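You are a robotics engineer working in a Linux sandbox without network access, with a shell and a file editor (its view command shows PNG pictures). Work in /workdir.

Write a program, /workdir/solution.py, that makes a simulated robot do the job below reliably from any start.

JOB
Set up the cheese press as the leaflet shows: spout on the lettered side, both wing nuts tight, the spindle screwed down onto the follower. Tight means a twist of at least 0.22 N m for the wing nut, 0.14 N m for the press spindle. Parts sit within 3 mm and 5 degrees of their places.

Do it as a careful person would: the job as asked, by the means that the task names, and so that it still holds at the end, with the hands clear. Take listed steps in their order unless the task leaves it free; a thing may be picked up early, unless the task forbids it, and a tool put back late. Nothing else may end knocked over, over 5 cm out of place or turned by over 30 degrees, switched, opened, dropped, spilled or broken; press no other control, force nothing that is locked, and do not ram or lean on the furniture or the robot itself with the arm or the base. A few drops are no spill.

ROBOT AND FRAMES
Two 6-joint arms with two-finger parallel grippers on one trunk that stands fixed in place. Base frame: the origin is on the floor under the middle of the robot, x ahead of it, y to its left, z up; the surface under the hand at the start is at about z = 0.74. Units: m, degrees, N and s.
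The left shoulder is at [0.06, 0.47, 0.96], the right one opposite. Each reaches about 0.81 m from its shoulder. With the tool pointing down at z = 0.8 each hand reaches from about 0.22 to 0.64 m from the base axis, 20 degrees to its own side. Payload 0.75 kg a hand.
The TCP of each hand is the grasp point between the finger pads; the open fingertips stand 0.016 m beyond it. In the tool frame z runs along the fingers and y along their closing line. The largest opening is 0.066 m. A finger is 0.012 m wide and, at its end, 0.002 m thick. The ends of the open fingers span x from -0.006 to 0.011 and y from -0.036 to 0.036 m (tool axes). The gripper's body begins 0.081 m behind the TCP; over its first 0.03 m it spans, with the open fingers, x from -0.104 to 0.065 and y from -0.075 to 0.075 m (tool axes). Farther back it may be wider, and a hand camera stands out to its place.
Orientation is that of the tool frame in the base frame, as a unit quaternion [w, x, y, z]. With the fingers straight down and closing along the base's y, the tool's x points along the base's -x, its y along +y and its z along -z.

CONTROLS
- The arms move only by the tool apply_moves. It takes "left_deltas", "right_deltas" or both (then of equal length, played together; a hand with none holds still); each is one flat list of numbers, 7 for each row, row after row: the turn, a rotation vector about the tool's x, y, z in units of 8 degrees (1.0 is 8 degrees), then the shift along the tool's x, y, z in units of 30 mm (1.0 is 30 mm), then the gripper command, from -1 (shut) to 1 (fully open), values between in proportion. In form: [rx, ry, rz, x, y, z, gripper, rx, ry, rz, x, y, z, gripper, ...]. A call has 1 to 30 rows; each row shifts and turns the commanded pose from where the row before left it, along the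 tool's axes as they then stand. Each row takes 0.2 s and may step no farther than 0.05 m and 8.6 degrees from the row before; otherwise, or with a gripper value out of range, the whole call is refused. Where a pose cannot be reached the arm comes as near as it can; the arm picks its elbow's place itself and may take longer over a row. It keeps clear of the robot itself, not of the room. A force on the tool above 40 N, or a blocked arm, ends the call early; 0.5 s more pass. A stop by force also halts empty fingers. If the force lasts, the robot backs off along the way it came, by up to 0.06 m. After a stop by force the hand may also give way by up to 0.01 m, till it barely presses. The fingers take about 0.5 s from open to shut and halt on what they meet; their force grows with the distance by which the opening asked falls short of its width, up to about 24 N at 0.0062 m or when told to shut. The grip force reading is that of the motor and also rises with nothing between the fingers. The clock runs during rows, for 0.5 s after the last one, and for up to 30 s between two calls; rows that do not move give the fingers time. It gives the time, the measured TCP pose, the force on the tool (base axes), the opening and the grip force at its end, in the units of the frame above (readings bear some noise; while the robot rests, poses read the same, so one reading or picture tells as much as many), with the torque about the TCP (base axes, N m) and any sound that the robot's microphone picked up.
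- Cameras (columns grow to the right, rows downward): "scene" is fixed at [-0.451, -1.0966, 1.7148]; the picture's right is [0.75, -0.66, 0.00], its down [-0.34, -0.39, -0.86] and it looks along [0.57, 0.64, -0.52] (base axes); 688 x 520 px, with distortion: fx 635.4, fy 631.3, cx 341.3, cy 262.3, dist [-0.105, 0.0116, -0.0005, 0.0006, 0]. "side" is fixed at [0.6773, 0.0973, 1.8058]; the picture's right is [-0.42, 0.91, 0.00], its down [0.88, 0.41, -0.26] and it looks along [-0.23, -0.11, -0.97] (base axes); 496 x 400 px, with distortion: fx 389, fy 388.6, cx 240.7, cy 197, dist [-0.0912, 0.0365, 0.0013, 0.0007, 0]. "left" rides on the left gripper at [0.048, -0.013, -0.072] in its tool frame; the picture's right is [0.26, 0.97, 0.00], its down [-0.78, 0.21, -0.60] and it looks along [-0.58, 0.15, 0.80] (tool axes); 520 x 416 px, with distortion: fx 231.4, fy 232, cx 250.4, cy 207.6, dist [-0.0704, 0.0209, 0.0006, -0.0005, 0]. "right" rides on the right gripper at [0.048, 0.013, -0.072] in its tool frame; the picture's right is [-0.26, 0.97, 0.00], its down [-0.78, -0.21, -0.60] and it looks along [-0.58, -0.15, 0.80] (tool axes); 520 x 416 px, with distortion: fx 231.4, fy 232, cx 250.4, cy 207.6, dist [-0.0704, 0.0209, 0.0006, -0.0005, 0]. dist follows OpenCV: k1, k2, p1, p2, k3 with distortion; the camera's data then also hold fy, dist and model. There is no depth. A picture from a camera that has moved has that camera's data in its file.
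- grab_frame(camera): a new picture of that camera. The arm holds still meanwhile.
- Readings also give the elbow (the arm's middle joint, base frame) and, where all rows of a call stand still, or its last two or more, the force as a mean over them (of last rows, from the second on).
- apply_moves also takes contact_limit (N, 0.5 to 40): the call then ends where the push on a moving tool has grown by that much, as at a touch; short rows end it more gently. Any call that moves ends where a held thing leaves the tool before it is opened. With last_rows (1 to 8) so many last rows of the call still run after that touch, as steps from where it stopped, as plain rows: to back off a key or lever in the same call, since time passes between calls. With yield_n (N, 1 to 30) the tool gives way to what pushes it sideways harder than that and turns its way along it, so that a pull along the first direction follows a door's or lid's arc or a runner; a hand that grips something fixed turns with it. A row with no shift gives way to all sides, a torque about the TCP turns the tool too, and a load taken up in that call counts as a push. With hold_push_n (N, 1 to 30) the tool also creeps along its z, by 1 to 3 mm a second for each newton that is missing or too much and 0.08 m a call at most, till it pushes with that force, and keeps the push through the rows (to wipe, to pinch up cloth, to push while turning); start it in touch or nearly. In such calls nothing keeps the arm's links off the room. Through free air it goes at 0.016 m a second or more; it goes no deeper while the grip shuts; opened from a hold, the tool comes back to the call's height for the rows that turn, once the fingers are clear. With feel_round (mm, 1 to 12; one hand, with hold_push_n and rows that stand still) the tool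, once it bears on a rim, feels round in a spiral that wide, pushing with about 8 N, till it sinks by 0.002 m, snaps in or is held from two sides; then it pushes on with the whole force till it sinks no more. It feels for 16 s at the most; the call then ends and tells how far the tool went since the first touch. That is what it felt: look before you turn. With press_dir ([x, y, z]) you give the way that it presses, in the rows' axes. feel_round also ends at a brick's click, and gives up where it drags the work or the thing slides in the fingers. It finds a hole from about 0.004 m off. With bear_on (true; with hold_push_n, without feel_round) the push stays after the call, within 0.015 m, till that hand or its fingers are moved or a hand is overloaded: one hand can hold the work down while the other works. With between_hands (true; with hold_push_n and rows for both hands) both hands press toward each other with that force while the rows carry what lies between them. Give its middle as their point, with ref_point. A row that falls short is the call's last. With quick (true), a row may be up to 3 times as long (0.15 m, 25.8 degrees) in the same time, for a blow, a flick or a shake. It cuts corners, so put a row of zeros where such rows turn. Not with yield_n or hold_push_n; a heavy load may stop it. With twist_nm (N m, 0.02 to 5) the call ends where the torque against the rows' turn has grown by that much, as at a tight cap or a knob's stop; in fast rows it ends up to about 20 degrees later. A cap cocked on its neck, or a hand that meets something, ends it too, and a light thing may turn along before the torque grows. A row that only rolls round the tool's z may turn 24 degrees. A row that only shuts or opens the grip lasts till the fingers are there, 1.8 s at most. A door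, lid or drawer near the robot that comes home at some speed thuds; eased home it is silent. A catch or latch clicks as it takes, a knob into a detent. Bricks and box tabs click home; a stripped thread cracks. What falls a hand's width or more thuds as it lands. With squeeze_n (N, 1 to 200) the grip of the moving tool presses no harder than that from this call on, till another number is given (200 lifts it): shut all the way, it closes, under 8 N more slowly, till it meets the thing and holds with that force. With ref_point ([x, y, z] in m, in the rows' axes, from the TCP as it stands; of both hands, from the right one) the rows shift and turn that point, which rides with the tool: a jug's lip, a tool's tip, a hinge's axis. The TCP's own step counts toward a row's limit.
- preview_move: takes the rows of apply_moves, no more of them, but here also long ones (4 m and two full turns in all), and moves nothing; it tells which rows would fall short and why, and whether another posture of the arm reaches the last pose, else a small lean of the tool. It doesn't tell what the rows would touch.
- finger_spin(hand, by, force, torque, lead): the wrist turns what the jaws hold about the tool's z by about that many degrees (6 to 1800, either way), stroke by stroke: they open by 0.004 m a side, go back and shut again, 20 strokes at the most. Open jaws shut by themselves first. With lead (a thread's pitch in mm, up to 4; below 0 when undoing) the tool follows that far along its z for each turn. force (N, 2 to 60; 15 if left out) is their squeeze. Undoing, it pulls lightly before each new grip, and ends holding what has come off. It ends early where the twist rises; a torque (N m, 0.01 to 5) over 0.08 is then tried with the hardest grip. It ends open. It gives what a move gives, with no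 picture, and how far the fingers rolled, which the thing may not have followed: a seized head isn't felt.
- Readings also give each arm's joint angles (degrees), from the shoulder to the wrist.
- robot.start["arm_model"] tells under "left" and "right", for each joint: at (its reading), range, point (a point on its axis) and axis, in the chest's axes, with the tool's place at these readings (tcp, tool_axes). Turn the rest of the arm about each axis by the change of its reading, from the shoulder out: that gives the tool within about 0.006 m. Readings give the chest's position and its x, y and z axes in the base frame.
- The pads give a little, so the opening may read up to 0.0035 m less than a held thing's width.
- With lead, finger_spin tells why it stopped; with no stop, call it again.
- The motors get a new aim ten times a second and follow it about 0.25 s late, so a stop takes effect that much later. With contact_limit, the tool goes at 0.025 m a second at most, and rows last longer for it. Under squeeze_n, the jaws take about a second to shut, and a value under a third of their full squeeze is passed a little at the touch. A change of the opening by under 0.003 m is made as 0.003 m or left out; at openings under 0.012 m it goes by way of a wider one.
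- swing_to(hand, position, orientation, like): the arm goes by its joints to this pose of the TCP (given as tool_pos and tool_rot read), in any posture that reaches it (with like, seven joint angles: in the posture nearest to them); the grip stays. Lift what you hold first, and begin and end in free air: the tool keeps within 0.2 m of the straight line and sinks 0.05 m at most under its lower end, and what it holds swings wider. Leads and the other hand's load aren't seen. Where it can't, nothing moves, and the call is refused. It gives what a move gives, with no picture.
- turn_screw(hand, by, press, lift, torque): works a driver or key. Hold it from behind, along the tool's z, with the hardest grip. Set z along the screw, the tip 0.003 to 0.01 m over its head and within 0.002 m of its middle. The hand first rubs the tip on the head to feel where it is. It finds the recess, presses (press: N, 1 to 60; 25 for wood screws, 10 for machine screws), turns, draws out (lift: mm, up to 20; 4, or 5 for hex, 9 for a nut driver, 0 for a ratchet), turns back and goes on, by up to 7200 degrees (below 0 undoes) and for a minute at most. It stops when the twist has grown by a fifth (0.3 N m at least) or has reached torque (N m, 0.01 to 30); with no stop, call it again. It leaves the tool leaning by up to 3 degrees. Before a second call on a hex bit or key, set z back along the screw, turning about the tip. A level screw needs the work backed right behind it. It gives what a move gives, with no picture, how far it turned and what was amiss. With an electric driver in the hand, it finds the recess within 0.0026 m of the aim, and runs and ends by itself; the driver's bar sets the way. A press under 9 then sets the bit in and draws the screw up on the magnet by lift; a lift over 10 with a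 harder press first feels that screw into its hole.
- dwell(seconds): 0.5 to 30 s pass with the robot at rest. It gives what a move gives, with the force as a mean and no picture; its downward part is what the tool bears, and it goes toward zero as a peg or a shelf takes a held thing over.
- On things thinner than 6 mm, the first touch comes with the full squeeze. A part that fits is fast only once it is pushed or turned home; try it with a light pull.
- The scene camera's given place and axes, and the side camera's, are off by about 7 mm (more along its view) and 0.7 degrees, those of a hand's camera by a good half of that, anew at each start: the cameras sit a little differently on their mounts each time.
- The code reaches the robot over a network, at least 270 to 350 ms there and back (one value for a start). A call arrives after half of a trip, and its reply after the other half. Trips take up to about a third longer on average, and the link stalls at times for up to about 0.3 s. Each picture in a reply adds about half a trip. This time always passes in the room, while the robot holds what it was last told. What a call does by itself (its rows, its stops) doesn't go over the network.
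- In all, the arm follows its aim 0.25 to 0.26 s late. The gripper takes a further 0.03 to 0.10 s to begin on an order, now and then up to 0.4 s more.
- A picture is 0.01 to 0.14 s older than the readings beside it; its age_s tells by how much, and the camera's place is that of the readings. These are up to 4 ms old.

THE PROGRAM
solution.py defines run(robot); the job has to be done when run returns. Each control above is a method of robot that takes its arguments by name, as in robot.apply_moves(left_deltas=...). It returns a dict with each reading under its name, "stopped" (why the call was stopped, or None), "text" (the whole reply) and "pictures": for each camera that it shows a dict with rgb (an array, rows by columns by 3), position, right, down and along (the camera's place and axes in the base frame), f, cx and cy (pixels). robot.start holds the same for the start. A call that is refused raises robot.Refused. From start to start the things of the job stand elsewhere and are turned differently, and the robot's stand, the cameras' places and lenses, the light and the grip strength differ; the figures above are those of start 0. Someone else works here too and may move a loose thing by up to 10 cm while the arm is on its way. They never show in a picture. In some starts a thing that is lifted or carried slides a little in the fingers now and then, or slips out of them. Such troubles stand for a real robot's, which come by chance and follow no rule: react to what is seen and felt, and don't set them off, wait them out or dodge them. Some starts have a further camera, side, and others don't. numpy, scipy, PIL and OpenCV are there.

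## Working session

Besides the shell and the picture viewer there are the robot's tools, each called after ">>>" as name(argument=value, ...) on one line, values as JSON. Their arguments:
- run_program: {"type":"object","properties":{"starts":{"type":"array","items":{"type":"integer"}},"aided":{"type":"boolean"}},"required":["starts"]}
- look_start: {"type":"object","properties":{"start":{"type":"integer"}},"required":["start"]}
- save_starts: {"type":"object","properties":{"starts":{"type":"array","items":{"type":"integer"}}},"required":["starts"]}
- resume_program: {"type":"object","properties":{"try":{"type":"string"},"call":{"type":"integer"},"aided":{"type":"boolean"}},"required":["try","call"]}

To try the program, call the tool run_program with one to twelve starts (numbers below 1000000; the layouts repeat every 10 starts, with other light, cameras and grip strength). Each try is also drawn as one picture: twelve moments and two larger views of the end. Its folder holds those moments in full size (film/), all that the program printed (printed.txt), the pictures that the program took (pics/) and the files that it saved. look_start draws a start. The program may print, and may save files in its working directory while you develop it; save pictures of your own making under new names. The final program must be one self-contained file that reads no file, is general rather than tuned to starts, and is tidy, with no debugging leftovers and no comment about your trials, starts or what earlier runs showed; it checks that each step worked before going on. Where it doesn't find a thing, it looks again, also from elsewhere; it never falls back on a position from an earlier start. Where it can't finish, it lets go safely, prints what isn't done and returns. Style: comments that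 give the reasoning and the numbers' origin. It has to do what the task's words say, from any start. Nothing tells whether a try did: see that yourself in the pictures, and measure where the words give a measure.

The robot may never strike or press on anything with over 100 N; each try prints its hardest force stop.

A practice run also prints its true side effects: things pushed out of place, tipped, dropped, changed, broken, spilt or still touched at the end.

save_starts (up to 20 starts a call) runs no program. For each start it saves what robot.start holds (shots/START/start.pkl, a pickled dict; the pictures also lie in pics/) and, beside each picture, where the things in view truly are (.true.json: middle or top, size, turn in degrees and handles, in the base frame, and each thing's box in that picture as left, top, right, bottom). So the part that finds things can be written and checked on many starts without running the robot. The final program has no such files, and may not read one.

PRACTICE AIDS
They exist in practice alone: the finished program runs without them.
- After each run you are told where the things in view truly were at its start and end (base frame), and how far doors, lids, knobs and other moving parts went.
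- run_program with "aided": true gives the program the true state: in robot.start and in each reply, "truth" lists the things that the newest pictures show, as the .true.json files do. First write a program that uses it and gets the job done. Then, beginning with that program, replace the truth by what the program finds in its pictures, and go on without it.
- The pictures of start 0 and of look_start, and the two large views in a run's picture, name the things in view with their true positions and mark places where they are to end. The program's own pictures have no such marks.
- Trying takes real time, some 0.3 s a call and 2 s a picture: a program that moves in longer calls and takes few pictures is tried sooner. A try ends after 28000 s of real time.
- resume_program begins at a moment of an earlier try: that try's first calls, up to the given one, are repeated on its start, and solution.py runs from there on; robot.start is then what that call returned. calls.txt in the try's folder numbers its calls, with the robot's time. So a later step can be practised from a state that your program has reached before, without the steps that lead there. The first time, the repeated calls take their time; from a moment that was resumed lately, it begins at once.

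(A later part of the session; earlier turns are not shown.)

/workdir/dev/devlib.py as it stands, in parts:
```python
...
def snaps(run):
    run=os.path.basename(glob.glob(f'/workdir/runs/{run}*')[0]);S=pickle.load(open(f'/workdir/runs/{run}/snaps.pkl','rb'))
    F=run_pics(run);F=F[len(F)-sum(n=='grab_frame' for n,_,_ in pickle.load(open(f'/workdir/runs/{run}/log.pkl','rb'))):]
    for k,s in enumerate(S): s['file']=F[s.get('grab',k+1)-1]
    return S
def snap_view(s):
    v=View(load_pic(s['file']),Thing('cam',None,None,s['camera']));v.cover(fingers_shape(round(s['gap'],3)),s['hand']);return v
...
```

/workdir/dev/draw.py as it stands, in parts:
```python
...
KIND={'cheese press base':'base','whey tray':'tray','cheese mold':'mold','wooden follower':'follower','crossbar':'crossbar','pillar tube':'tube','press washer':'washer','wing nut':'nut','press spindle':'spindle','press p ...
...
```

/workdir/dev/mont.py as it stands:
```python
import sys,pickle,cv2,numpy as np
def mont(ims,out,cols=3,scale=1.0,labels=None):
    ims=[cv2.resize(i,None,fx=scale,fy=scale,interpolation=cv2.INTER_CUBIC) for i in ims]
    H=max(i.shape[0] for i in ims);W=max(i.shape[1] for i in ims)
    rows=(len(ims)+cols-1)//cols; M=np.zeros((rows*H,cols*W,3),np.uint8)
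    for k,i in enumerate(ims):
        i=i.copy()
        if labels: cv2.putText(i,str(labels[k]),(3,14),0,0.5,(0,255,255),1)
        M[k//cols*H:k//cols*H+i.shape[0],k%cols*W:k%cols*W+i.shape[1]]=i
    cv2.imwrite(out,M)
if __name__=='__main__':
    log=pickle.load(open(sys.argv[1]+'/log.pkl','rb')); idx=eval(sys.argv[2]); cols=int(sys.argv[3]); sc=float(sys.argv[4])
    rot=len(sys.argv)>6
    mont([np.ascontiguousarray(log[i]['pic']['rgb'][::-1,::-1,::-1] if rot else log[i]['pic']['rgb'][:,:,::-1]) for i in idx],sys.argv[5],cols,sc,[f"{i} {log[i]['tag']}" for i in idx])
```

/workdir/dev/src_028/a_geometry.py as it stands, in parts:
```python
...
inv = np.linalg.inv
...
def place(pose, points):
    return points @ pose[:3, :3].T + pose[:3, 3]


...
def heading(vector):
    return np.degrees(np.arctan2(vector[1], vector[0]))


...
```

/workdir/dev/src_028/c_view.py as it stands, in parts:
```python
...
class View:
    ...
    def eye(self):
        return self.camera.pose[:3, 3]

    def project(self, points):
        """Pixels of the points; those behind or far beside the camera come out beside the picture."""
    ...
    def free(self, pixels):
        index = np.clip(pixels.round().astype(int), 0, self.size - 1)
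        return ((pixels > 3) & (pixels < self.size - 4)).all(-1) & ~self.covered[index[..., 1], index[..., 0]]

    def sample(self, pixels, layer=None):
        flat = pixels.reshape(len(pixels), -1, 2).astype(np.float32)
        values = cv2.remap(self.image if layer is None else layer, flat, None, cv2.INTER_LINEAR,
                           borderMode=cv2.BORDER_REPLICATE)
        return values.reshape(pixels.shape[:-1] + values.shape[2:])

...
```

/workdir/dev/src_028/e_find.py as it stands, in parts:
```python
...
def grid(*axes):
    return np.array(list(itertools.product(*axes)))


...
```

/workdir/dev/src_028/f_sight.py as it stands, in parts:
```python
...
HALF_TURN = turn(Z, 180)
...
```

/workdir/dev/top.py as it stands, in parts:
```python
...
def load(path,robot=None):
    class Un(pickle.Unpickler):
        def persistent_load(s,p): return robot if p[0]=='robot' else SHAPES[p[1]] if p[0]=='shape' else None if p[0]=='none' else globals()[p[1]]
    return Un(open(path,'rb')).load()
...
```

```bash
cd /workdir; cat src/l_run*; cat src/i_parts*; cat dev/top.py; cat dev/oc.py | head -60
```

```text
# --------------------------------------------------------------------- the job

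# A scene that is not as it should be can also leave a search or a fit with nothing to work on.
FAULTS = Trouble, ArithmeticError, LookupError, TypeError, ValueError, cv2.error


class Job(Assembler):
    def let_go(self, hand):
        """Empties the hand: it lays down what it holds, or opens and rises from what it touches."""
        thing = hand.held
        if thing and not thing.lost:
            hand.relax()
            hand.lift(0.02)
            spots = self.free_spots([hand], thing, [yaw @ thing.picked_at for yaw in YAWS[::2]])
            self.put_down(hand, min(spots, key=lambda spot: sum(strain(hand.side, raised(spot, height) @ inv(thing.local))
                                                                for height in (0, HOVER))))
        elif thing:
            hand.held = None
            self.attach(thing, None, NUDGED, raised(thing.pose, TABLE - thing.pose[2, 3]))
        if hand.gap < 0.06:
            hand.relax()
            hand.grip(hand.gap + 0.016)
            hand.lift(0.03)
            hand.grip(FULL_GAP)

    def insist(self, step, *arguments):
        """Tries a step up to five times, each time with empty hands and after finding what has got lost."""
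        for left in reversed(range(5)):
            try:
                for hand in self.hands:
                    self.let_go(hand)
                for thing in self.things:
                    if thing.lost:
                        self.find(self.nearest_hands(thing)[0], thing)
                return step(*arguments)
            except FAULTS as trouble:
                say('TROUBLE', trouble, '' if isinstance(trouble, Trouble) else traceback.format_exc())
                if not left:
                    raise

    def bring_nearer(self):
        """A laden base is only dragged if it has to be, since the tray creeps on it."""
        if too_far_from_right(self.rods()[None])[0] > UPRIGHT_LIMIT - UPRIGHT_REACH:
            self.bring_near(too_far_from_right)

    def steps(self):
        """The leaflet's steps: what is done, how, the kind of part that is needed, and further arguments."""
        yield 'find the parts', self.survey, None
        yield 'read the lettering', self.read_lettering, None
        yield 'bring the base within reach', self.bring_near, None, too_far_from_both
        for kind in STACK:
            yield f'set the {kind} in', self.set_in, kind
        yield 'bring the rods within reach', self.bring_nearer, None
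        for rod in (0, 1):
            yield f'put tube {rod + 1} on', self.slip_on, 'tube', rod, BASE_TOP, TUBE_LENGTH
        yield 'put the crossbar on', self.slip_on, 'crossbar', None, TUBE_TOP, BAR_HEIGHT
        for rod in (0, 1):
            yield f'put washer {rod + 1} on', self.slip_on, 'washer', rod, BAR_TOP, WASHER_HEIGHT
        for rod in (0, 1):
            yield f'screw wing nut {rod + 1} tight', self.screw_on, 'nut', rod, NUT
        yield 'screw the spindle down', self.screw_on, 'spindle', None, SPINDLE

    def do(self, step, kind, *arguments):
        """Of two like parts, the nearer one comes first."""
        spare = [thing for thing in self.named(kind) if not thing.parent]
        spare.sort(key=lambda thing: norm(thing.pose[:3, 3] - SHOULDER['right']))
        self.insist(step, *spare[:1], *arguments)

    def clear_away(self):
        for action, hand in itertools.product((self.let_go, self.withdraw), self.hands):
            with contextlib.suppress(*FAULTS):
                action(hand)


def run(robot):
    job = Job(robot)
    steps = list(job.steps())
    try:
        while steps:
            job.do(*steps[0][1:])
            steps.pop(0)
        print('The cheese press is set up.')
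    except FAULTS as trouble:
        print(f'Stopped, since {trouble}. Not done: ' + '; '.join(step[0] for step in steps) + '.')
    finally:
        job.clear_away()
# ------------------------------------------------------------ grasps of the parts

AZIMUTHS = range(0, 360, 15)
YAWS = [turn(Z, azimuth) for azimuth in AZIMUTHS]


def wall_grasps(radius, rim, depth, bearings, opening):
    """Pinches of a round wall. The tool leans along the wall, so that both pads lie flat on it."""
    return [Grasp(turn(Z, bearing) @ shift(radius, 0, rim - depth) @ pointing(side, lean, roll) @ shift(-PAD_X, 0, 0),
                  0.002, opening, (lean / 45) ** 2 + roll / 600)
            for bearing in bearings for side in (-90, 90) for lean in range(0, 50, 8) for roll in (0, 180)]


def round_grasps(heights, leans, width, opening, easy=90):
    return [Grasp(shift(0, 0, height) @ pointing(azimuth, lean, roll) @ shift(-PAD_X, 0, 0), width, opening,
                  (lean / easy) ** 2 + roll / 600)
            for height in heights for azimuth in AZIMUTHS for lean in leans for roll in (0, 180)]


# A tube may sit tighter on its rod than the pads hold it, so it is taken so deep that the palm can push on its top.
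PALM = 0.081
GRASPS = {
    # The tray's spout leaves it at a bearing of -90 degrees.
    'tray': wall_grasps(0.0604, 0.0198, -0.001, range(-60, 241, 15), 0.02),
    'mold': wall_grasps(0.0464, 0.085, 0.004, AZIMUTHS, 0.02),
    'follower': round_grasps([0.036], range(0, 90, 8), 0.035, 0.052),
    'tube': round_grasps([TUBE_LENGTH - PALM + 0.006], range(0, 15, 2), 0.0185, 0.04, 8),
    'crossbar': [Grasp(shift(0, 0, 0.02) @ pointing(azimuth, lean) @ turn(X, cant) @ shift(-PAD_X, 0, 0), 0.033, 0.052,
                       (lean / 40) ** 2 + abs(cant) / 8, Y)
                 for azimuth in (0, 180) for lean in range(-32, 33, 8) for cant in (0, -6, 6, -12, 12)],
    # Only the fingers' last 4 to 6 mm hold the flat washer.
    'washer': [grasp._replace(local=grasp.local @ shift(0, 0, depth - TIP), price=grasp.price - 200 * depth)
               for grasp in round_grasps([WASHER_HEIGHT / 2], range(0, 30, 5), 0.025, 0.04, 20)
               for depth in (0.004, 0.0025, 0.001)]}
# To turn a part, the wrist's axis has to be its own. A firm grip that is a millimetre off would shake the base and
# what lies on it. So the fingers stay 2.5 mm off the nut's hub and push its wings, and only just hold the knob.
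NUT_TURNS = [Grasp(shift(0, 0, 0.005 + TIP) @ pointing(azimuth, 0), 0.022, 0.058, 0) for azimuth in (0, 180)]
SPINDLE_TURNS = [Grasp(shift(0, 0, 0.057 + TIP) @ pointing(azimuth, 0), 0.039, 0.058, 0) for azimuth in range(0, 360, 45)]

# Ways to pinch a part that lies on its side: a point, the closing line, the width, by how much the fingertips may
# pass that point and by how much they must, and a price. At no price, the part can be turned upright and put in its
# place. The dear ones are for a nut that lies against an edge, and for a spindle whose knob is out of reach.
Pinch = namedtuple('Pinch', 'point line width most least price', defaults=[0.5])
PINCHES = {'nut': [Pinch(0.018 * Z, X, 0.044, 0.012, 0.003, 0), Pinch(0.016 * Z, X, 0.043, 0.008, 0.002),
                   Pinch(0.007 * Z, Z, 0.0145, 0.012, 0.003), Pinch(0.007 * Z, Z, 0.0145, -0.003, -0.005, 5)],
           'spindle': [Pinch(0.0637 * Z, Z, 0.02, -0.007, -0.012),
                       *[Pinch(z * Z, yaw[:3, 0], width, 0.012, 0.003, price) for yaw in YAWS[:12:3]
                         for z, width, price in ((0.064, 0.04, 0), (0.034, 0.01, 3), (0.012, 0.008, 4))]],
           'tube': [Pinch(TUBE_LENGTH / 2 * Z, yaw[:3, 0], 0.0185, 0.012, 0.004) for yaw in YAWS[:12]],
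           'crossbar': [Pinch(0.01 * Z, Z, 0.02, -0.002, -0.008), Pinch(0.01 * Z, Y, 0.033, 0.002, -0.003)],
           'tray': [Pinch(np.array([0, -0.088, 0.011]), X, 0.026, 0.008, 0.002)]}


def grasps_of(thing, direct):
    """The thing's own grasps, and pinches from above that lean about their closing line and a little across it."""
    floor, grasps = place(thing.pose, thing.shape.skin)[:, 2].min(), list(GRASPS.get(thing.name, []))
    for pinch in PINCHES.get(thing.name, []):
        line, opening = thing.pose[:3, :3] @ pinch.line, pinch.width + 0.016
        if abs(line[2]) < 0.4 and (not pinch.price or not direct and (lies(thing) or not GRASPS.get(thing.name))):
            for side, lean, cant in itertools.product((-90, 90), range(-50, 51, 5), (0, -10, 10)):
                tool = shift(place(thing.pose, pinch.point)) @ pointing(heading(line) + side, lean) @ turn(X, cant)
                tool, fingers = tool @ shift(-PAD_X, 0, pinch.most - TIP), fingers_shape(opening)
                back = max(0, floor + 0.0012 - place(tool, fingers.skin)[:, 2].min()) / -tool[2, 2]
                local, askew = inv(thing.pose) @ tool @ shift(0, 0, -back), norm(np.cross(line, tool[:3, 1]))
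                if pinch.most - back - askew * pinch.width / 2 > pinch.least and thing.shape.distance(place(local, fingers.skin)) > 0:
                    grasps.append(Grasp(local, pinch.width, opening, pinch.price + (lean / 50) ** 2 + 3 * askew, pinch.line))
    return grasps


# top.py RUN:STATE ... : plan views of saved states
from devlib import *
class Dev(Job): pass
def load(path,robot=None):
    class Un(pickle.Unpickler):
        def persistent_load(s,p): return robot if p[0]=='robot' else SHAPES[p[1]] if p[0]=='shape' else None if p[0]=='none' else globals()[p[1]]
    return Un(open(path,'rb')).load()
def plan_view(things,tag='',extra=()):
    s=450;im=np.full((int(.8*s),int(1.4*s),3),255,np.uint8)
    px=lambda p:np.c_[(0.7-p[:,1])*s,(0.92-p[:,0])*s].round().astype(np.int32)
    for side in SHOULDER:
        for r in (.552,.59,.69): cv2.circle(im,tuple(map(int,px(SHOULDER[side][None])[0])),int(r*s),(220,220,220))
    cv2.line(im,*[tuple(map(int,q)) for q in px(np.array([[PLATFORM_EDGE,-.6],[PLATFORM_EDGE,.6]]))],(0,0,0))
    for name,pose,col in [(t.name,t.pose,(0,0,0)) for t in things]+list(extra):
        sk=place(pose,SHAPES[name].skin)[:,:2];cv2.polylines(im,[px(sk[ConvexHull(sk).vertices])],True,col)
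        cv2.putText(im,name[:3],tuple(map(int,px(sk.mean(0)[None])[0]-[10,-3])),0,.35,(200,0,0))
        if name=='base': cv2.circle(im,tuple(map(int,px(place(pose,np.array([[0,-.08,0]])))[0])),3,(0,0,255),-1)
    cv2.putText(im,tag,(4,14),0,.5,(0,0,200));return im
if __name__=='__main__':
    mont([plan_view(load(glob.glob(f'/workdir/runs/{a.split(":")[0]}*/{a.split(":")[1]}.state')[0]).things,a) for a in sys.argv[1:]],'/workdir/v/top.png',3,1)
# oc.py run a b cols scale [kind size]: overlays of the looks between two calls, cropped round a kind of thing
from devlib import *
run=os.path.basename(glob.glob(f'/workdir/runs/{sys.argv[1]}*')[0]);S=snaps(run)
calls=eval(sys.argv[2]);cols=int(sys.argv[3]);sc=float(sys.argv[4]);kind=sys.argv[5] if len(sys.argv)>5 else None;size=int(sys.argv[6]) if len(sys.argv)>6 else 60
L=pickle.load(open(f'/workdir/runs/{run}/log.pkl','rb'));out=[]
for s in S:
    if s['call'] in calls:
        v=snap_view(s);raw=cv2.imread(s['file'])
        if kind:
            c=[t for t in s['things'] if t[0]==kind];h=[t for t in c if t[2] in('left','right')]
            t=(h or [min(c,key=lambda t:norm(t[1][:3,3]-s['hand'][:3,3]))])[0];uv=v.project(place(t[1],SHAPES[kind].middle)).round().astype(int)
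            x0,y0=np.clip(uv-size,0,v.size-2*size)
        else: x0=y0=0
        im=raw[y0:y0+2*size,x0:x0+2*size] if kind else raw;im=cv2.resize(im,None,fx=sc,fy=sc,interpolation=cv2.INTER_CUBIC)
        B=[(SHAPES[n],P) for n,P,_ in s['things'] if n!='tip']
        for n,P,_ in s['things']:
            if n=='leaflet': continue
            for p in v.outline(SHAPES[n],P,[b for b in B if b[1] is not P and not(n=='tip' and b[0] is SHAPES['base'])])[1]:
                q=((p-[x0,y0]+.5)*sc-.5).round().astype(int);cv2.circle(im,tuple(map(int,q)),1 if sc>1.5 else 0,(0,0,255) if n==kind else (255,255,0) if n=='tip' else (0,255,0),-1)
        cv2.putText(im,f"{s['call']} {s['side'][0]}",(3,14),0,.5,(0,255,255),1);out.append(im)
mont(out,'/workdir/v/o.png',cols,1)
```

```bash
cd /workdir; cat dev/devlib.py; cat dev/e11.py; grep -h -E "marks|lettering" runs/028*/printed.txt | head -50; sed -n 1,140p src/c_view.py
```

```text
import sys,pickle,time,glob,json,os
sys.path.insert(0,'/workdir/dev')
for _f in sorted(glob.glob('/workdir/src/*.py')): exec(compile(open(_f).read(),_f,'exec'))
exec(open('/workdir/dev/draw.py').read())
from mont import mont
np.set_printoptions(precision=4, suppress=True, linewidth=200)
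def load_pic(png):
    d=json.load(open(png[:-4]+'.json')); d['rgb']=np.ascontiguousarray(cv2.imread(png)[:,:,::-1]); return d
def run_pics(run): return [f for f in sorted(glob.glob(f'/workdir/runs/{run}/pics/*.png'),key=lambda f:int(os.path.basename(f).split('_')[0])) if not os.path.basename(f).startswith('000')]
def rpose(r,h):
    M=shift(r[h+'_tool_pos']);M[:3,:3]=Rotation.from_quat(np.roll(r[h+'_tool_rot'],-1)).as_matrix();return M
def after_rows(M,d):
    out=[]
    for row in np.reshape(d,(-1,7)):
        M=M@nudged(np.eye(4),np.r_[row[3:6]*.03,np.radians(row[:3]*8)]);out.append(M)
    return out
class FakeRobot: pass
def run_truth(run):
    L=pickle.load(open(f'/workdir/runs/{run}/log.pkl','rb'));T={}
    for n,k,r in L:
        for t in r.get('truth') or []: T.setdefault((t['name'],tuple(np.round(t['centre'],2))),t)
    return list(T.values())
def snaps(run):
    run=os.path.basename(glob.glob(f'/workdir/runs/{run}*')[0]);S=pickle.load(open(f'/workdir/runs/{run}/snaps.pkl','rb'))
    F=run_pics(run);F=F[len(F)-sum(n=='grab_frame' for n,_,_ in pickle.load(open(f'/workdir/runs/{run}/log.pkl','rb'))):]
    for k,s in enumerate(S): s['file']=F[s.get('grab',k+1)-1]
    return S
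def snap_view(s):
    v=View(load_pic(s['file']),Thing('cam',None,None,s['camera']));v.cover(fingers_shape(round(s['gap'],3)),s['hand']);return v
def fit_shape(make,par,free,data,prior=spread(2,2),rounds=(4,3,3,2,2,1.5,1.5),psig=.002):
    """data: list of [view,pose,blockers]; refines the poses in place and returns the parameters"""
    par=dict(par)
    for reach in rounds:
        sh=make(**par).done();alt=[make(**{**par,k:par[k]+1e-6}).done() for k in free];n=len(free);H=np.eye(n)/psig**2;g=np.zeros(n);keep=[];Q=[]
        for d in data:
            v,M,bl=d[:3];eye=place(inv(M),v.eye);L=sh.rounded(*sh.outline(eye),eye);P,uv,nr=v.outline(sh,M,bl)
            if len(P)<10: continue
            idx=cKDTree(place(M,L)).query(P)[1];A=[]
            for a in alt:
                La=a.rounded(*a.outline(eye),eye);A.append(((v.project(place(M,La[idx]))-uv)*nr).sum(1)*1e6 if len(La)==len(L) else np.zeros(len(P)))
            A=np.array(A).T.reshape(len(P),n);B=np.einsum('ni,nij->nj',nr,v.flow(P,M[:3,3]));o,c=v.nearest_edges(uv,nr,reach)
            w=np.clip(c/.1,0,1)*(c>.03)/(1+(o/(.3*reach))**2)**2;Hb=np.linalg.inv(B.T@(B*w[:,None])+np.diag(1/prior**2));C=B.T@(A*w[:,None]);gb=B.T@(w*o)
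            H+=A.T@(A*w[:,None])-C.T@Hb@C;g+=A.T@(w*o)-C.T@Hb@gb;keep.append((d,Hb,C,gb));Q.append(np.mean((abs(o)<1)&(c>.03)))
        st=np.linalg.solve(H,g) if n else np.zeros(0)
        for k,x in zip(free,st): par[k]+=x
        for d,Hb,C,gb in keep: d[1]=nudged(d[1],Hb@(gb-C@st))
    print({k:round(float(par[k]),5) for k in free},'sd',np.sqrt(np.diag(np.linalg.inv(H))).round(5),'Q',np.round(Q,2));return par
def show(data,sh,out,cols=3,s=3,size=(600,460)):
    ims=[]
    for d in data:
        v,M,bl=d[:3];im=cv2.resize(np.clip(v.image[:,:,::-1]*1.3,0,255).astype(np.uint8),None,fx=s,fy=s,interpolation=cv2.INTER_CUBIC);P,uv,nr=v.outline(sh,M,bl)
        if not len(P): continue
        o,c=v.nearest_edges(uv,nr,2)
        for p,ok in zip(uv,(abs(o)<1)&(c>.03)): cv2.circle(im,tuple(((p+.5)*s*16-8).round().astype(int)),20,(0,255,0) if ok else (0,0,255),-1,cv2.LINE_AA,4)
        ims.append(cv2.getRectSubPix(im,size,tuple(np.clip(np.median(uv,0)*s,np.array(size)/2,np.array(im.shape[1::-1])-np.array(size)/2))))
    mont(ims,out,cols)
def gather(kind,runs,make,every=1,minq=.5,minp=40,test=lambda s,t:True):
    data=[]
    for run in runs:
        for s in snaps(run)[::every]:
            for i,t in enumerate(s['things']):
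                if t[0]==kind and s['fits'].get(i,0)>minq and test(s,t):
                    v=snap_view(s);bl=[(SHAPES[o[0]],o[1]) for o in s['things'] if o is not t]
                    f=v.fit(make().done(),t[1],np.diag(spread(1,1)**2),bl);v.maps={}
                    if f.points>minp and f.quality>minq: data.append([v,nudged(t[1],f.twist),bl])
    return data
def defaults(make): return dict(zip(make.__code__.co_varnames,make.__defaults__))
def say(*a): print(*a)
def err(a,b):
    t=twist_between(a,b);return f'{(t[:3]*1000).round(1)} {np.degrees(t[3:]).round(1)}'
NAMES='found survey nearleft tray mold filled near tube1 tubes bar washer1 washers nut1 nuts spindle'.split()
def run(robot):
    robot=Logged(robot)
    J=resumed(robot,FROM) if FROM else Dev(robot)
    try:
        for n,s in list(zip(NAMES,J.steps()))[NAMES.index(FROM)+1 if FROM else 0:]:
            J.do(*s[1:]);say('t',robot.t);save_state(J,n)
        say('ALL DONE')
    except Exception: say(traceback.format_exc())
    try: J.clear_away()
    except Exception: say(traceback.format_exc())
    dev_end()
FROM=os.environ.get('FROM','')
# ---------------------------------------------------------------- pictures

# The best twist; what the picture alone says of it, in information form; how many edge points, and what part fit.
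Fit = namedtuple('Fit', 'twist information pull points quality')
NO_FIT = Fit(np.zeros(6), np.zeros((6, 6)), np.zeros(6), 0, 0)
EDGE_WAYS = 8
BORDER = 64


class View:
    """One picture of a hand camera. Its pose is kept up to date by the filter."""

    def __init__(self, picture, camera):
        self.camera = camera
        self.image = cv2.GaussianBlur(picture['rgb'].astype(np.float32), (0, 0), 0.6)
        self.size = np.array(self.image.shape[1::-1])
        self.focal = np.array([picture['f'], picture.get('fy', picture['f'])])
        self.centre = np.array([picture['cx'], picture['cy']])
        self.distortion = np.array(picture.get('dist', np.zeros(5)), float)
        self.covered = np.zeros(self.image.shape[:2], bool)
        self.maps, self.fits = {}, {}

    @property
    def eye(self):
        return self.camera.pose[:3, 3]

    def project(self, points):
        """Pixels of the points; those behind or far beside the camera come out beside the picture."""
        local = place(inv(self.camera.pose), points)
        x, y = np.moveaxis(np.clip(local[..., :2] / np.maximum(local[..., 2:], 1e-6), -2, 2), -1, 0)
        k1, k2, p1, p2, k3 = self.distortion
        r2 = x * x + y * y
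        radial = 1 + r2 * (k1 + r2 * (k2 + r2 * k3))
        return self.centre + self.focal * np.stack([x * radial + 2 * p1 * x * y + p2 * (r2 + 2 * x * x),
                                                    y * radial + 2 * p2 * x * y + p1 * (r2 + 2 * y * y)], -1)

    def rays(self, pixels):
        plane = cv2.undistortPoints(((pixels - self.centre) / self.focal).reshape(-1, 1, 2), np.eye(3), self.distortion)
        return np.c_[plane[:, 0], np.ones(len(plane))] @ self.camera.pose[:3, :3].T

    def at_height(self, pixels, z):
        rays = self.rays(np.asarray(pixels, float))
        return self.eye + rays * (z - self.eye[2]) / np.minimum(rays[:, 2:], -1e-3)

    def cover(self, shape, pose):
        """Marks the pixels that show this shape (the fingers), so that its edges are not taken for a part's."""
        columns, rows = (np.arange(2, n, 4.0) for n in self.size)
        far = self.eye + self.rays(np.stack(np.meshgrid(columns, rows), -1))
        hidden = shape.hides(place(inv(pose), far), place(inv(pose), self.eye), 0.0005)
        self.covered = cv2.resize(hidden.reshape(len(rows), -1).astype(np.float32), self.size) > 0.2

    def free(self, pixels):
        index = np.clip(pixels.round().astype(int), 0, self.size - 1)
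        return ((pixels > 3) & (pixels < self.size - 4)).all(-1) & ~self.covered[index[..., 1], index[..., 0]]

    def sample(self, pixels, layer=None):
        flat = pixels.reshape(len(pixels), -1, 2).astype(np.float32)
        values = cv2.remap(self.image if layer is None else layer, flat, None, cv2.INTER_LINEAR,
                           borderMode=cv2.BORDER_REPLICATE)
        return values.reshape(pixels.shape[:-1] + values.shape[2:])

    def outline(self, shape, pose, blockers=()):
        """The shape's visible edge points in the room, their pixels and the edges' normals in the picture."""
        eye = place(inv(pose), self.eye)
        local, ways = shape.outline(eye)
        points = place(pose, shape.rounded(local, ways, eye))
        pixels = self.project(points)
        seen = np.flatnonzero(self.free(pixels))
        seen = seen[~shape.hides(local[seen], eye)]
        for other, other_pose in blockers:
            seen = seen[~other.hides(place(inv(other_pose), points[seen]), place(inv(other_pose), self.eye), other.fringe)]
        along = self.project(points[seen] + 1e-4 * ways[seen] @ pose[:3, :3].T) - pixels[seen]
        along /= norm(along, axis=1, keepdims=True) + 1e-12
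        return points[seen], pixels[seen], along[:, ::-1] * [1, -1]

    def flow(self, points, about):
        """How the points' pixels move with a twist about that point: (points, 2, 6)."""
        steps = np.stack([self.project(points + 1e-6 * axis) - self.project(points) for axis in (X, Y, Z)], -1) * 1e6
        return np.concatenate([steps, np.cross((points - about)[:, None], steps)], -1)

    def nearest_edges(self, pixels, normals, reach):
        """For each pixel the offset along its normal to the most likely edge, and that edge's contrast."""
        offsets = np.arange(-reach - 1, reach + 1.01, 0.5)
        track = pixels[:, None] + normals[:, None] * offsets[:, None]
        colours = sum(self.sample(track + k * normals[:, None, ::-1] * [1, -1]) for k in (-1, 0, 1)) / 3
        slope = norm(colours[:, 2:] - colours[:, :-2], axis=2)
        before, here, after = slope[:, :-2], slope[:, 1:-1], slope[:, 2:]
        found = offsets[2:-2] + np.clip(0.25 * (before - after) / np.minimum(before - 2 * here + after, -1e-6), -1, 1)
        # Contrast counts against the brightness; the 25 keeps the grain of dark places from passing as edges.
        contrast = (here >= before) * (here > after) * here / (colours[:, 2:-2].mean(2) + 25)
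        best = np.arange(len(pixels)), (np.minimum(contrast, 0.25) * np.exp(-(found / reach) ** 2)).argmax(1)
        return found[best], contrast[best]

    def edge_maps(self, level=0):
        """For each of some directions, how near every pixel is to such an edge (0 to 255), with a border.

        With each level the edges are spread twice as wide."""
        if level not in self.maps:
            if level:
                size = 2 ** level + 1
                maps = [cv2.blur(cv2.dilate(edge, np.ones((size - 2, size - 2))), (size, size)) for edge in self.edge_maps(level - 1)]
            else:
                gx, gy = (cv2.Sobel(self.image, -1, *order) / 8 for order in ((1, 0), (0, 1)))
                slopes = [norm(gx * float(np.cos(a)) + gy * float(np.sin(a)), axis=2) for a in np.arange(EDGE_WAYS) * np.pi / EDGE_WAYS]
                edges = [10 * (slopes[k] - slopes[k - EDGE_WAYS // 2]) / (self.image.mean(2) + 25) for k in range(EDGE_WAYS)]
                maps = [self.bordered(cv2.GaussianBlur(np.clip(edge, 0, 1), (0, 0), 1.0), 0.15) for edge in edges]
            self.maps[level] = np.array(maps)
        return self.maps[level]

    def bordered(self, layer, unknown):
        return (255 * np.pad(np.where(self.covered, unknown, layer), BORDER, constant_values=unknown)).astype(np.uint8)

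    def index(self, pixels):
        return np.clip(pixels.round().astype(int) + BORDER, 0, self.size + 2 * BORDER - 1)

    def colours(self):
        """Every pixel's colour against the green table's; where little of that shows, as this camera last saw it."""
        if 'colours' not in self.maps:
            red, green, blue = np.moveaxis(np.log(self.image + 8), -1, 0)
            colours = np.dstack([red - green, blue - green, green])
            pixels = self.project(np.mgrid[0.22:0.8:0.01, -0.6:0.6:0.01, TABLE:1].reshape(3, -1).T)
            table = colours[tuple(pixels[self.free(pixels)].round().astype(int).T[::-1])]
            table = table[(table[:, 0] < -0.07) & (table[:, 1] < 0)]
            if len(table) > 150 or not hasattr(self.camera, 'table'):
                self.camera.table = np.median(table, 0)
            self.maps['colours'] = colours - self.camera.table
        return self.maps['colours']

    def edge_scores(self, pixels, normals, level=0):
        index = self.index(pixels)
        way = np.round(np.arctan2(normals[..., 1], normals[..., 0]) / np.pi * EDGE_WAYS).astype(int) % EDGE_WAYS
        return self.edge_maps(level)[way, index[..., 1], index[..., 0]].mean(-1) / 255

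    def fit(self, shape, pose, covariance, blockers=()):
        """The twist of the shape that lays its edges on the picture's, given how uncertain the pose is."""
        root = np.linalg.cholesky(covariance + 1e-12 * np.eye(6))
        points, pixels, normals = self.outline(shape, pose, blockers)
        if len(points) < 12:
            return NO_FIT
        some = slice(0, None, len(points) // 150 + 1)
```

```bash
cd /workdir; ls runs/028_start77; head -c 1500 runs/028_start77/printed.txt; echo; cat dev/sum.sh; cat dev/build.sh; ls dev/*.py | head -100; cat dev/tools.py 2>/dev/null | head -120
```

```text
bar.state
calls.txt
dev.txt
filled.state
film
film.png
found.state
log.pkl
mold.state
near.state
nearleft.state
nut1.state
nuts.state
o
pics
printed.txt
snaps.pkl
solution.py
spindle.state
survey.state
tray.state
tube1.state
tubes.state
washer1.state
washers.state

#!/bin/sh
# sum.sh RUN : checkpoints and troubles of each start
for d in /workdir/runs/$1_start*; do echo -n "${d##*start}: "; grep -a -E 'TROUBLE|CHECKPOINT|ALL DONE' $d/dev.txt | sed 's/CHECKPOINT \([a-z0-9]*\) call.*/\1/; s/TROUBLE /!/; s/ *$//' | cut -c1-75 | tr '\n' ' ' | cut -c1-${2:-900}; echo; done
#!/bin/sh
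# usage: build.sh [experiment file]  -> dev solution.py
cd /workdir; cat src/*.py dev/draw.py dev/tail.py "$@" > solution.py; python3 -m py_compile solution.py
python3 dev/lint.py
dev/b1.py
dev/calls.py
dev/d1.py
dev/d2.py
dev/d3.py
dev/d4.py
dev/devlib.py
dev/draw.py
dev/e1.py
dev/e10.py
dev/e11.py
dev/e12.py
dev/e2.py
dev/e20.py
dev/e3.py
dev/e4.py
dev/e5.py
dev/e6.py
dev/e7.py
dev/e8.py
dev/e9.py
dev/ed.py
dev/ev.py
dev/f1.py
dev/f2.py
dev/f3.py
dev/f4.py
dev/f5.py
dev/final.py
dev/g1.py
dev/k1.py
dev/k2.py
dev/k3.py
dev/l1.py
dev/lag.py
dev/lint.py
dev/m1.py
dev/m2.py
dev/m3.py
dev/m4.py
dev/m5.py
dev/m6.py
dev/mont.py
dev/mt.py
dev/mt2.py
dev/n1.py
dev/n2.py
dev/oc.py
dev/off.py
dev/om.py
dev/p1.py
dev/p2.py
dev/p3.py
dev/p4.py
dev/p5.py
dev/pr.py
dev/q1.py
dev/q2.py
dev/q3.py
dev/q4.py
dev/q5.py
dev/q6.py
dev/q7.py
dev/q8.py
dev/q9.py
dev/rel.py
dev/rel2.py
dev/rel3.py
dev/replay010.py
dev/rp.py
dev/s1.py
dev/s2.py
dev/st.py
dev/t1.py
dev/t2.py
dev/t3.py
dev/t4.py
dev/t5.py
dev/t6.py
dev/t7.py
dev/t8.py
dev/tail.py
dev/top.py
dev/tr.py
dev/tt.py
dev/u1.py
dev/u2.py
dev/u3.py
dev/u4.py
dev/u5.py
dev/u6.py
dev/u7.py
dev/u8.py
dev/u9.py
dev/x1.py
dev/x2.py
dev/x3.py
dev/x4.py
dev/x_lib.py
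dev/x_vis.py
```

```bash
cd /workdir; cat dev/tail.py; grep -a -E "marks|lettering" runs/028*/dev.txt | cut -c1-140| head -50; cat dev/l1.py | head -40
```

```text
# ===== dev hooks =====
import pickle,time,traceback,os,base64,zlib
np.set_printoptions(precision=4, suppress=True, linewidth=200)
LOG=[];NGRAB=[0];TXT=open('dev.txt','w');T0=time.time()
def say(*a):
    print(f'[{len(LOG)}]',*a,file=TXT,flush=True)
class Logged:
    def __init__(s,robot): s.r=robot; s.start=robot.start; s.Refused=robot.Refused; s.truth={}; s.t=0
    def __getattr__(s,name):
        f=getattr(s.r,name)
        def call(**k):
            r=f(**k); LOG.append((name,k,{a:b for a,b in r.items() if a!='pictures'})); NGRAB[0]+=name=='grab_frame'; s.t=r.get('t',s.t); s.last=r
            if r.get('stopped'): say('STOPPED',name,r['stopped'])
            return r
        return call
def dev_end():
    pickle.dump(LOG,open('log.pkl','wb'));pickle.dump(SNAPS,open('snaps.pkl','wb')); say('end',round(time.time()-T0),'s real', round(time.process_time()),'cpu')
import io
def save_state(job,name):
    ids={id(v):('shape',k) for k,v in SHAPES.items()};ids[id(GRIPPER)]=('g','GRIPPER')
    class Pk(pickle.Pickler):
        def persistent_id(s,o):
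            if o is job.robot: return ('robot',0)
            if isinstance(o,type) and globals().get(o.__name__) is o: return ('g',o.__name__)
            if isinstance(o,View): return ('none',0)
            return ids.get(id(o))
    with open(name+'.state','wb') as f: Pk(f).dump(job)
    say('CHECKPOINT',name,'call',len(LOG))
def load_state(robot,path):
    class Un(pickle.Unpickler):
        def persistent_load(s,p): return robot if p[0]=='robot' else SHAPES[p[1]] if p[0]=='shape' else None if p[0]=='none' else globals()[p[1]]
    J=Un(open(path,'rb')).load()
    J.left.partner,J.right.partner=J.right,J.left
    if not getattr(J,'tips',None): J.tips=[J.belief.put(Thing('tip',SHAPES['tip'],J.base,shift(s*ROD_X,0,ROD_TOP)),spread([.7,.7,.3],.05)) for s in SIGNS]
    return J
NPIC=[0];SNAPS=[]
def snap(job,view): return dict(grab=NGRAB[0],call=len(LOG),side=view.hand.side,camera=view.camera.pose.copy(),hand=view.hand.pose.copy(),gap=view.hand.gap,angles=view.angles.copy(),things=[(t.name,t.pose.copy(),t.parent and t.parent.name) for t in job.things+job.tips],fits={job.things.index(t):q for t,q in getattr(view,'fits',{}).items() if t in job.things})
def shot(job,view,tag=''):
    NPIC[0]+=1;im=overlay(view,[(t.shape,t.pose) for t in job.things],[(t.shape,t.pose) for t in job.tips]);os.makedirs('o',exist_ok=True)
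    cv2.putText(im,f'{NPIC[0]} c{len(LOG)} {view.hand.side} {tag}',(4,20),0,.7,(0,255,255),2);cv2.imwrite(f'o/{NPIC[0]:03d}.jpg',im)
    SNAPS.append(snap(job,view))
    say('look',NPIC[0],view.hand.side,tag,' '.join(f'{t.name[:3]}{q*100:.0f}' for t,q in getattr(view,'fits',{}).items()))
def err(a,b):
    t=twist_between(a,b);return f'{(t[:3]*1000).round(1)} {np.degrees(t[3:]).round(1)}'
class Dev(Job):
    def look(s,hand,*a,view=None):
        v=Job.look(s,hand,*a,view=view)
        if view is None: shot(s,v)
        return v
    def take(s,hand,thing,grasp):
        say('TAKE',thing.name,hand.side,'lean',round(angle_between((thing.pose@grasp.local)[:3,2],-Z)),hand.aim(thing.pose@grasp.local))
        Job.take(s,hand,thing,grasp);say('took',hand.gap,err(inv(grasp.local),thing.local))
def true(J,thing):
    c=[t for t in J.robot.last.get('truth') or [] if KIND[t['name']]==thing.name]
    if not c: return '-'
    t=min(c,key=lambda t:norm(np.array(t['centre'])-place(thing.pose,thing.shape.middle)));return f"TRUE {t['centre'][:2]} z{(t['foot_top_z'][0]-TABLE)*1000:.0f}-{(t['foot_top_z'][1]-TABLE)*1000:.0f} yaw{t['yaw']:.0f} tilt{t['tilt']}"
def resumed(robot,name):
    import glob
    if not robot.start: return load_state(robot,os.environ.get('STATE') or sorted(glob.glob(f'/workdir/runs/*_start20/{name}.state'))[-1])
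    best=None
    for f in sorted(glob.glob(f'/workdir/runs/*/{name}.state'))[::-1]:
        try: J=load_state(robot,f)
        except Exception: continue
        d=max(abs(h.angles-h.read_angles(robot.start)).max() for h in J.hands)
        if best is None or d<best[0]-.02: best=(d,f,J)
    say('state',best[:2]);return best[2]
runs/028_start70/dev.txt:[32] marks left [-0.034  -0.1311  0.094 ] 0.0
runs/028_start70/dev.txt:[36] marks right [-0.0114  0.1927  0.1065] 0.0
runs/028_start70/dev.txt:[38] lettering [np.float32(0.012517691), None]
runs/028_start71/dev.txt:[34] marks right [ 0.0084 -0.0803  0.0988] 0.0
runs/028_start71/dev.txt:[36] marks right [0.0641 0.1668 0.1314] 0.0
runs/028_start71/dev.txt:[40] marks left [ 0.0889 -0.1028  0.0916] 0.0
runs/028_start71/dev.txt:[40] lettering [np.float32(0.005179882), np.float32(0.009614468)]
runs/028_start72/dev.txt:[32] marks left [-0.0031 -0.149   0.0795] 0.0
runs/028_start72/dev.txt:[36] marks right [0.0513 0.172  0.1284] 0.0
runs/028_start72/dev.txt:[38] lettering [np.float32(0.018307924), None]
runs/028_start73/dev.txt:[32] marks left [-0.0282 -0.1022  0.0707] 0.0
runs/028_start73/dev.txt:[36] marks right [-0.0562 -0.0045  0.2103] 0.0
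runs/028_start73/dev.txt:[41] marks left [0.076  0.1357 0.1515] 0.0
runs/028_start73/dev.txt:[41] lettering [np.float32(0.012887239), None]
runs/028_start74/dev.txt:[32] marks left [-0.0116 -0.109   0.0696] 0.0
runs/028_start74/dev.txt:[36] marks left [0.1068 0.1449 0.123 ] 0.0
runs/028_start74/dev.txt:[36] lettering [np.float32(0.0044612885), None]
runs/028_start75/dev.txt:[32] marks left [ 0.0182 -0.1087  0.1192] 0.0
runs/028_start75/dev.txt:[35] marks right [-0.0206 -0.0997  0.1246] 0.0
runs/028_start75/dev.txt:[35] lettering [np.float32(0.01875925), np.float32(0.009729385)]
runs/028_start76/dev.txt:[32] marks left [-0.0048 -0.1182  0.0577] 0.012626262626262626
runs/028_start76/dev.txt:[36] marks right [-0.0035  0.1925  0.1054] 0.0
runs/028_start76/dev.txt:[38] lettering [np.float32(0.029429674), None]
runs/028_start77/dev.txt:[32] marks left [-0.0129 -0.0944  0.0886] 0.0
runs/028_start77/dev.txt:[36] marks right [0.0682 0.1667 0.1249] 0.0
runs/028_start77/dev.txt:[41] marks left [0.0653 0.0881 0.1867] 0.0
runs/028_start77/dev.txt:[41] lettering [np.float32(0.00696373), None]
runs/028_start78/dev.txt:[32] marks left [-0.0029 -0.1398  0.0935] 0.0
runs/028_start78/dev.txt:[35] marks right [-0.0707 -0.0666  0.1937] 0.0
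runs/028_start78/dev.txt:[39] marks left [0.097  0.1504 0.1244] 0.0
runs/028_start78/dev.txt:[39] lettering [np.float32(0.014581442), None]
runs/028_start79/dev.txt:[32] marks left [-0.019  -0.1383  0.0933] 0.0
runs/028_start79/dev.txt:[36] marks right [-0.0306  0.1925  0.1076] 0.0
runs/028_start79/dev.txt:[41] marks left [0.0579 0.1446 0.1488] 0.0
runs/028_start79/dev.txt:[41] lettering [np.float32(0.009311676), None]
runs/028_start80/dev.txt:[32] marks left [-0.0334 -0.1372  0.0953] 0.0
runs/028_start80/dev.txt:[36] marks right [-0.0146  0.1908  0.1062] 0.0
runs/028_start80/dev.txt:[38] lettering [np.float32(0.0109779835), None]
runs/028_start82/dev.txt:[32] marks left [-0.0068 -0.1517  0.0759] 0.0
runs/028_start82/dev.txt:[36] marks right [0.003  0.1912 0.1074] 0.0
runs/028_start82/dev.txt:[38] lettering [np.float32(0.013457298), None]
from devlib import *
ALL=pickle.load(open('/workdir/dev/survey.pkl','rb'));ims=[]
for st in range(10):
    out=[]
    for vi,s in enumerate(ALL[st]):
        v=snap_view(s);M=[m for n,m,_ in s['things'] if n=='base'][0];bl=[(SHAPES[n],m) for n,m,_ in s['things'] if n!='base']
        for flip in (0,1):
            P=M@(HALF_TURN if flip else np.eye(4))
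            pts=place(P,grid(np.arange(-.12,.1201,.001),[-.0801],np.arange(.035,.005,-.001))).reshape(241,-1,3)
            uv=v.project(pts);eye=place(inv(P),v.eye)-[-.07,-.08,.02]
            size=-eye[1]/norm(eye)*v.focal[0]/norm(eye)/1000
            if size>.15 and v.free(uv[:100]).mean()>.9:
                im=v.sample(uv.swapaxes(0,1))[:,:,::-1]
                im=cv2.resize(np.clip(im*1.2,0,255).astype(np.uint8),None,fx=1.5,fy=1.5);cv2.putText(im,f'{st} {vi} f{flip} {size:.2f}',(220,14),0,.45,(0,0,255),1);ims.append(im)
print(len(ims));mont(ims[:90],'/workdir/v/l.png',4)
```

```bash
cd /workdir/dev; cat > l2.py <<'E'
# rectified long faces at the lettering calls
from devlib import *
import re
D=[]
for d in sorted(glob.glob('/workdir/runs/02[458]_start*')):
    run=os.path.basename(d)
    try: S=snaps(run);txt=open(d+'/dev.txt',errors='ignore').read()
    except Exception as e: print(run,e);continue
    L=pickle.load(open(d+'/log.pkl','rb'));yaw=None
    for n,k,r in L:
        for t in r.get('truth') or []:
            if KIND[t['name']]=='base' and yaw is None: yaw=t['yaw']
    for c in [int(x) for x in re.findall(r'\[(\d+)\] marks',txt)]:
        s=[s for s in S if s['call']==c]
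        if not s: continue
        s=s[-1];v=snap_view(s);M=[m for n,m,_ in s['things'] if n=='base'][0]
        for flip in (0,1):
            P=M@(HALF_TURN if flip else np.eye(4));eye=place(inv(P),v.eye)-[-.076,-.08,.015]
            res=-eye[1]*v.focal[0]/(eye@eye)
            if res>350:
                lettered=abs((heading(P[:3,0])-yaw+180)%360-180)<90
                D.append(dict(run=run,call=c,s=s,P=P,lettered=lettered,res=res,eye=eye))
pickle.dump(D,open('letters.pkl','wb'));ims=[]
for d in D:
    v=snap_view(d['s']);pts=place(d['P'],grid(np.arange(-.125,.0,.0005),[-.08],np.arange(.032,.000,-.0005))).reshape(250,-1,3)
    im=v.sample(v.project(pts).swapaxes(0,1))[:,:,::-1];im=np.clip(im/np.median(im.mean(2))*130,0,255).astype(np.uint8).copy()
    cv2.putText(im,f"{d['run'][-2:]} {'L' if d['lettered'] else 'p'} {d['res']:.0f}",(170,12),0,.4,(0,0,255),1);ims.append(im)
print(len(D));mont(ims,'/workdir/v/l.png',5,1)
E
grep -n KIND draw.py | head -3; python3 l2.py
```

```text
11:KIND={'cheese press base':'base','whey tray':'tray','cheese mold':'mold','wooden follower':'follower','crossbar':'crossbar','pillar tube':'tube','press washer':'washer','wing nut':'nut','press spindle':'spindle','press parts board':'board','cheese press leaflet':'leaflet'}
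028_start73 [Errno 2] No such file or directory: '/workdir/runs/028_start73/snaps.pkl'
028_start82 [Errno 2] No such file or directory: '/workdir/runs/028_start82/snaps.pkl'
36
```

View /workdir/v/l.png

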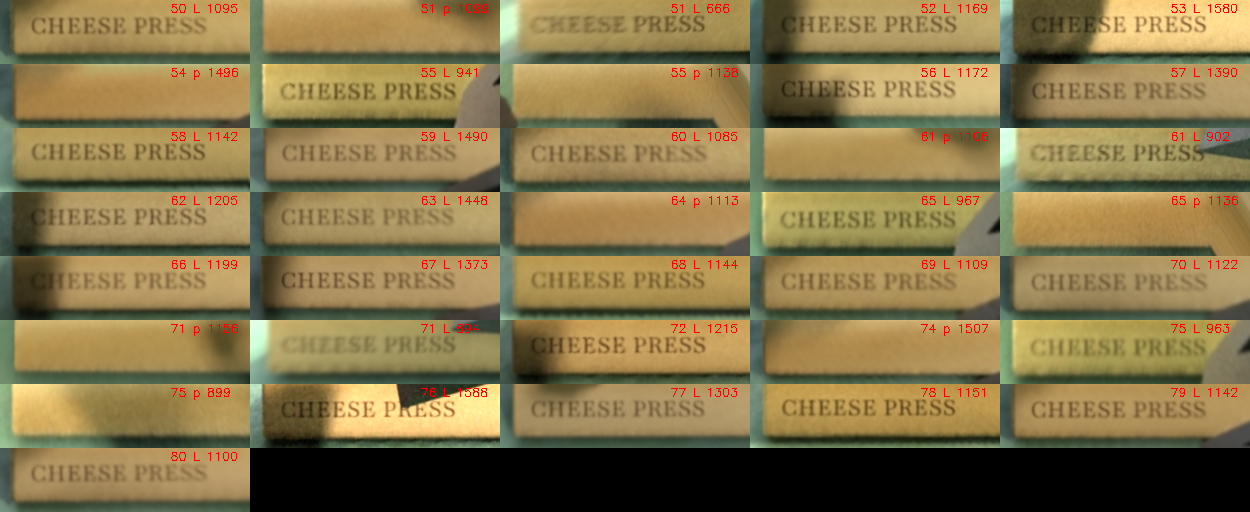

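```bash
cd /workdir/dev; cat > l3.py <<'E'
from devlib import *
D=pickle.load(open('letters.pkl','rb'));R=[]
for d in D:
    v=snap_view(d['s']);out=[]
    for dz in (0,-.0015,.0015):
        spots=grid(np.arange(-.108,-.024,.001),[-.08],np.arange(.012,.0265,.001)+dz);pts=place(d['P'],spots)
        uv=v.project(pts);hid=~v.free(uv)
        sh=np.log(v.sample(uv).mean(1)+8).reshape(-1,15);ok=~hid.reshape(-1,15).any(1)
        band=sh[:,[0,1,13,14]].mean(1)-sh[:,4:11].mean(1)
        out.append(np.median(band[ok]))
    R.append((d['lettered'],out[0],out[1],out[2],d['run'][-2:],ok.mean()))
for r in sorted(R): print(r[0],np.round(r[1:4],3),r[4],round(r[5],2))
E
python3 l3.py
```

```text
False [0.009 0.009 0.015] 55 1.0
False [0.011 0.009 0.014] 61 1.0
False [0.013 0.009 0.018] 71 1.0
False [0.013 0.01  0.015] 51 1.0
False [0.017 0.018 0.026] 65 1.0
False [0.021 0.011 0.029] 75 1.0
False [0.023 0.02  0.033] 74 1.0
False [0.029 0.025 0.034] 54 1.0
False [0.03  0.025 0.036] 64 1.0
True [0.085 0.039 0.079] 77 1.0
True [0.088 0.039 0.09 ] 80 1.0
True [0.088 0.013 0.099] 53 1.0
True [0.091 0.021 0.104] 68 1.0
True [0.093 0.023 0.101] 71 0.98
True [0.093 0.035 0.096] 63 1.0
True [0.097 0.037 0.103] 66 1.0
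True [0.097 0.07  0.077] 70 1.0
True [0.098 0.048 0.092] 59 1.0
True [0.098 0.012 0.111] 52 1.0
True [0.099 0.052 0.095] 50 1.0
True [0.102 0.049 0.098] 60 1.0
True [0.104 0.09  0.046] 75 1.0
True [0.105 0.043 0.095] 62 1.0
True [0.105 0.017 0.103] 58 1.0
True [0.107 0.065 0.095] 69 1.0
True [0.108 0.01  0.113] 78 1.0
True [0.109 0.029 0.122] 51 1.0
True [0.111 0.032 0.118] 67 1.0
True [0.111 0.103 0.047] 65 1.0
True [0.111 0.103 0.076] 57 1.0
True [0.112 0.06  0.113] 72 1.0
True [0.112 0.058 0.103] 76 0.67
True [0.115 0.075 0.097] 79 1.0
True [0.119 0.038 0.12 ] 61 0.95
True [0.123 0.115 0.056] 55 1.0
True [0.131 0.061 0.128] 56 1.0
```

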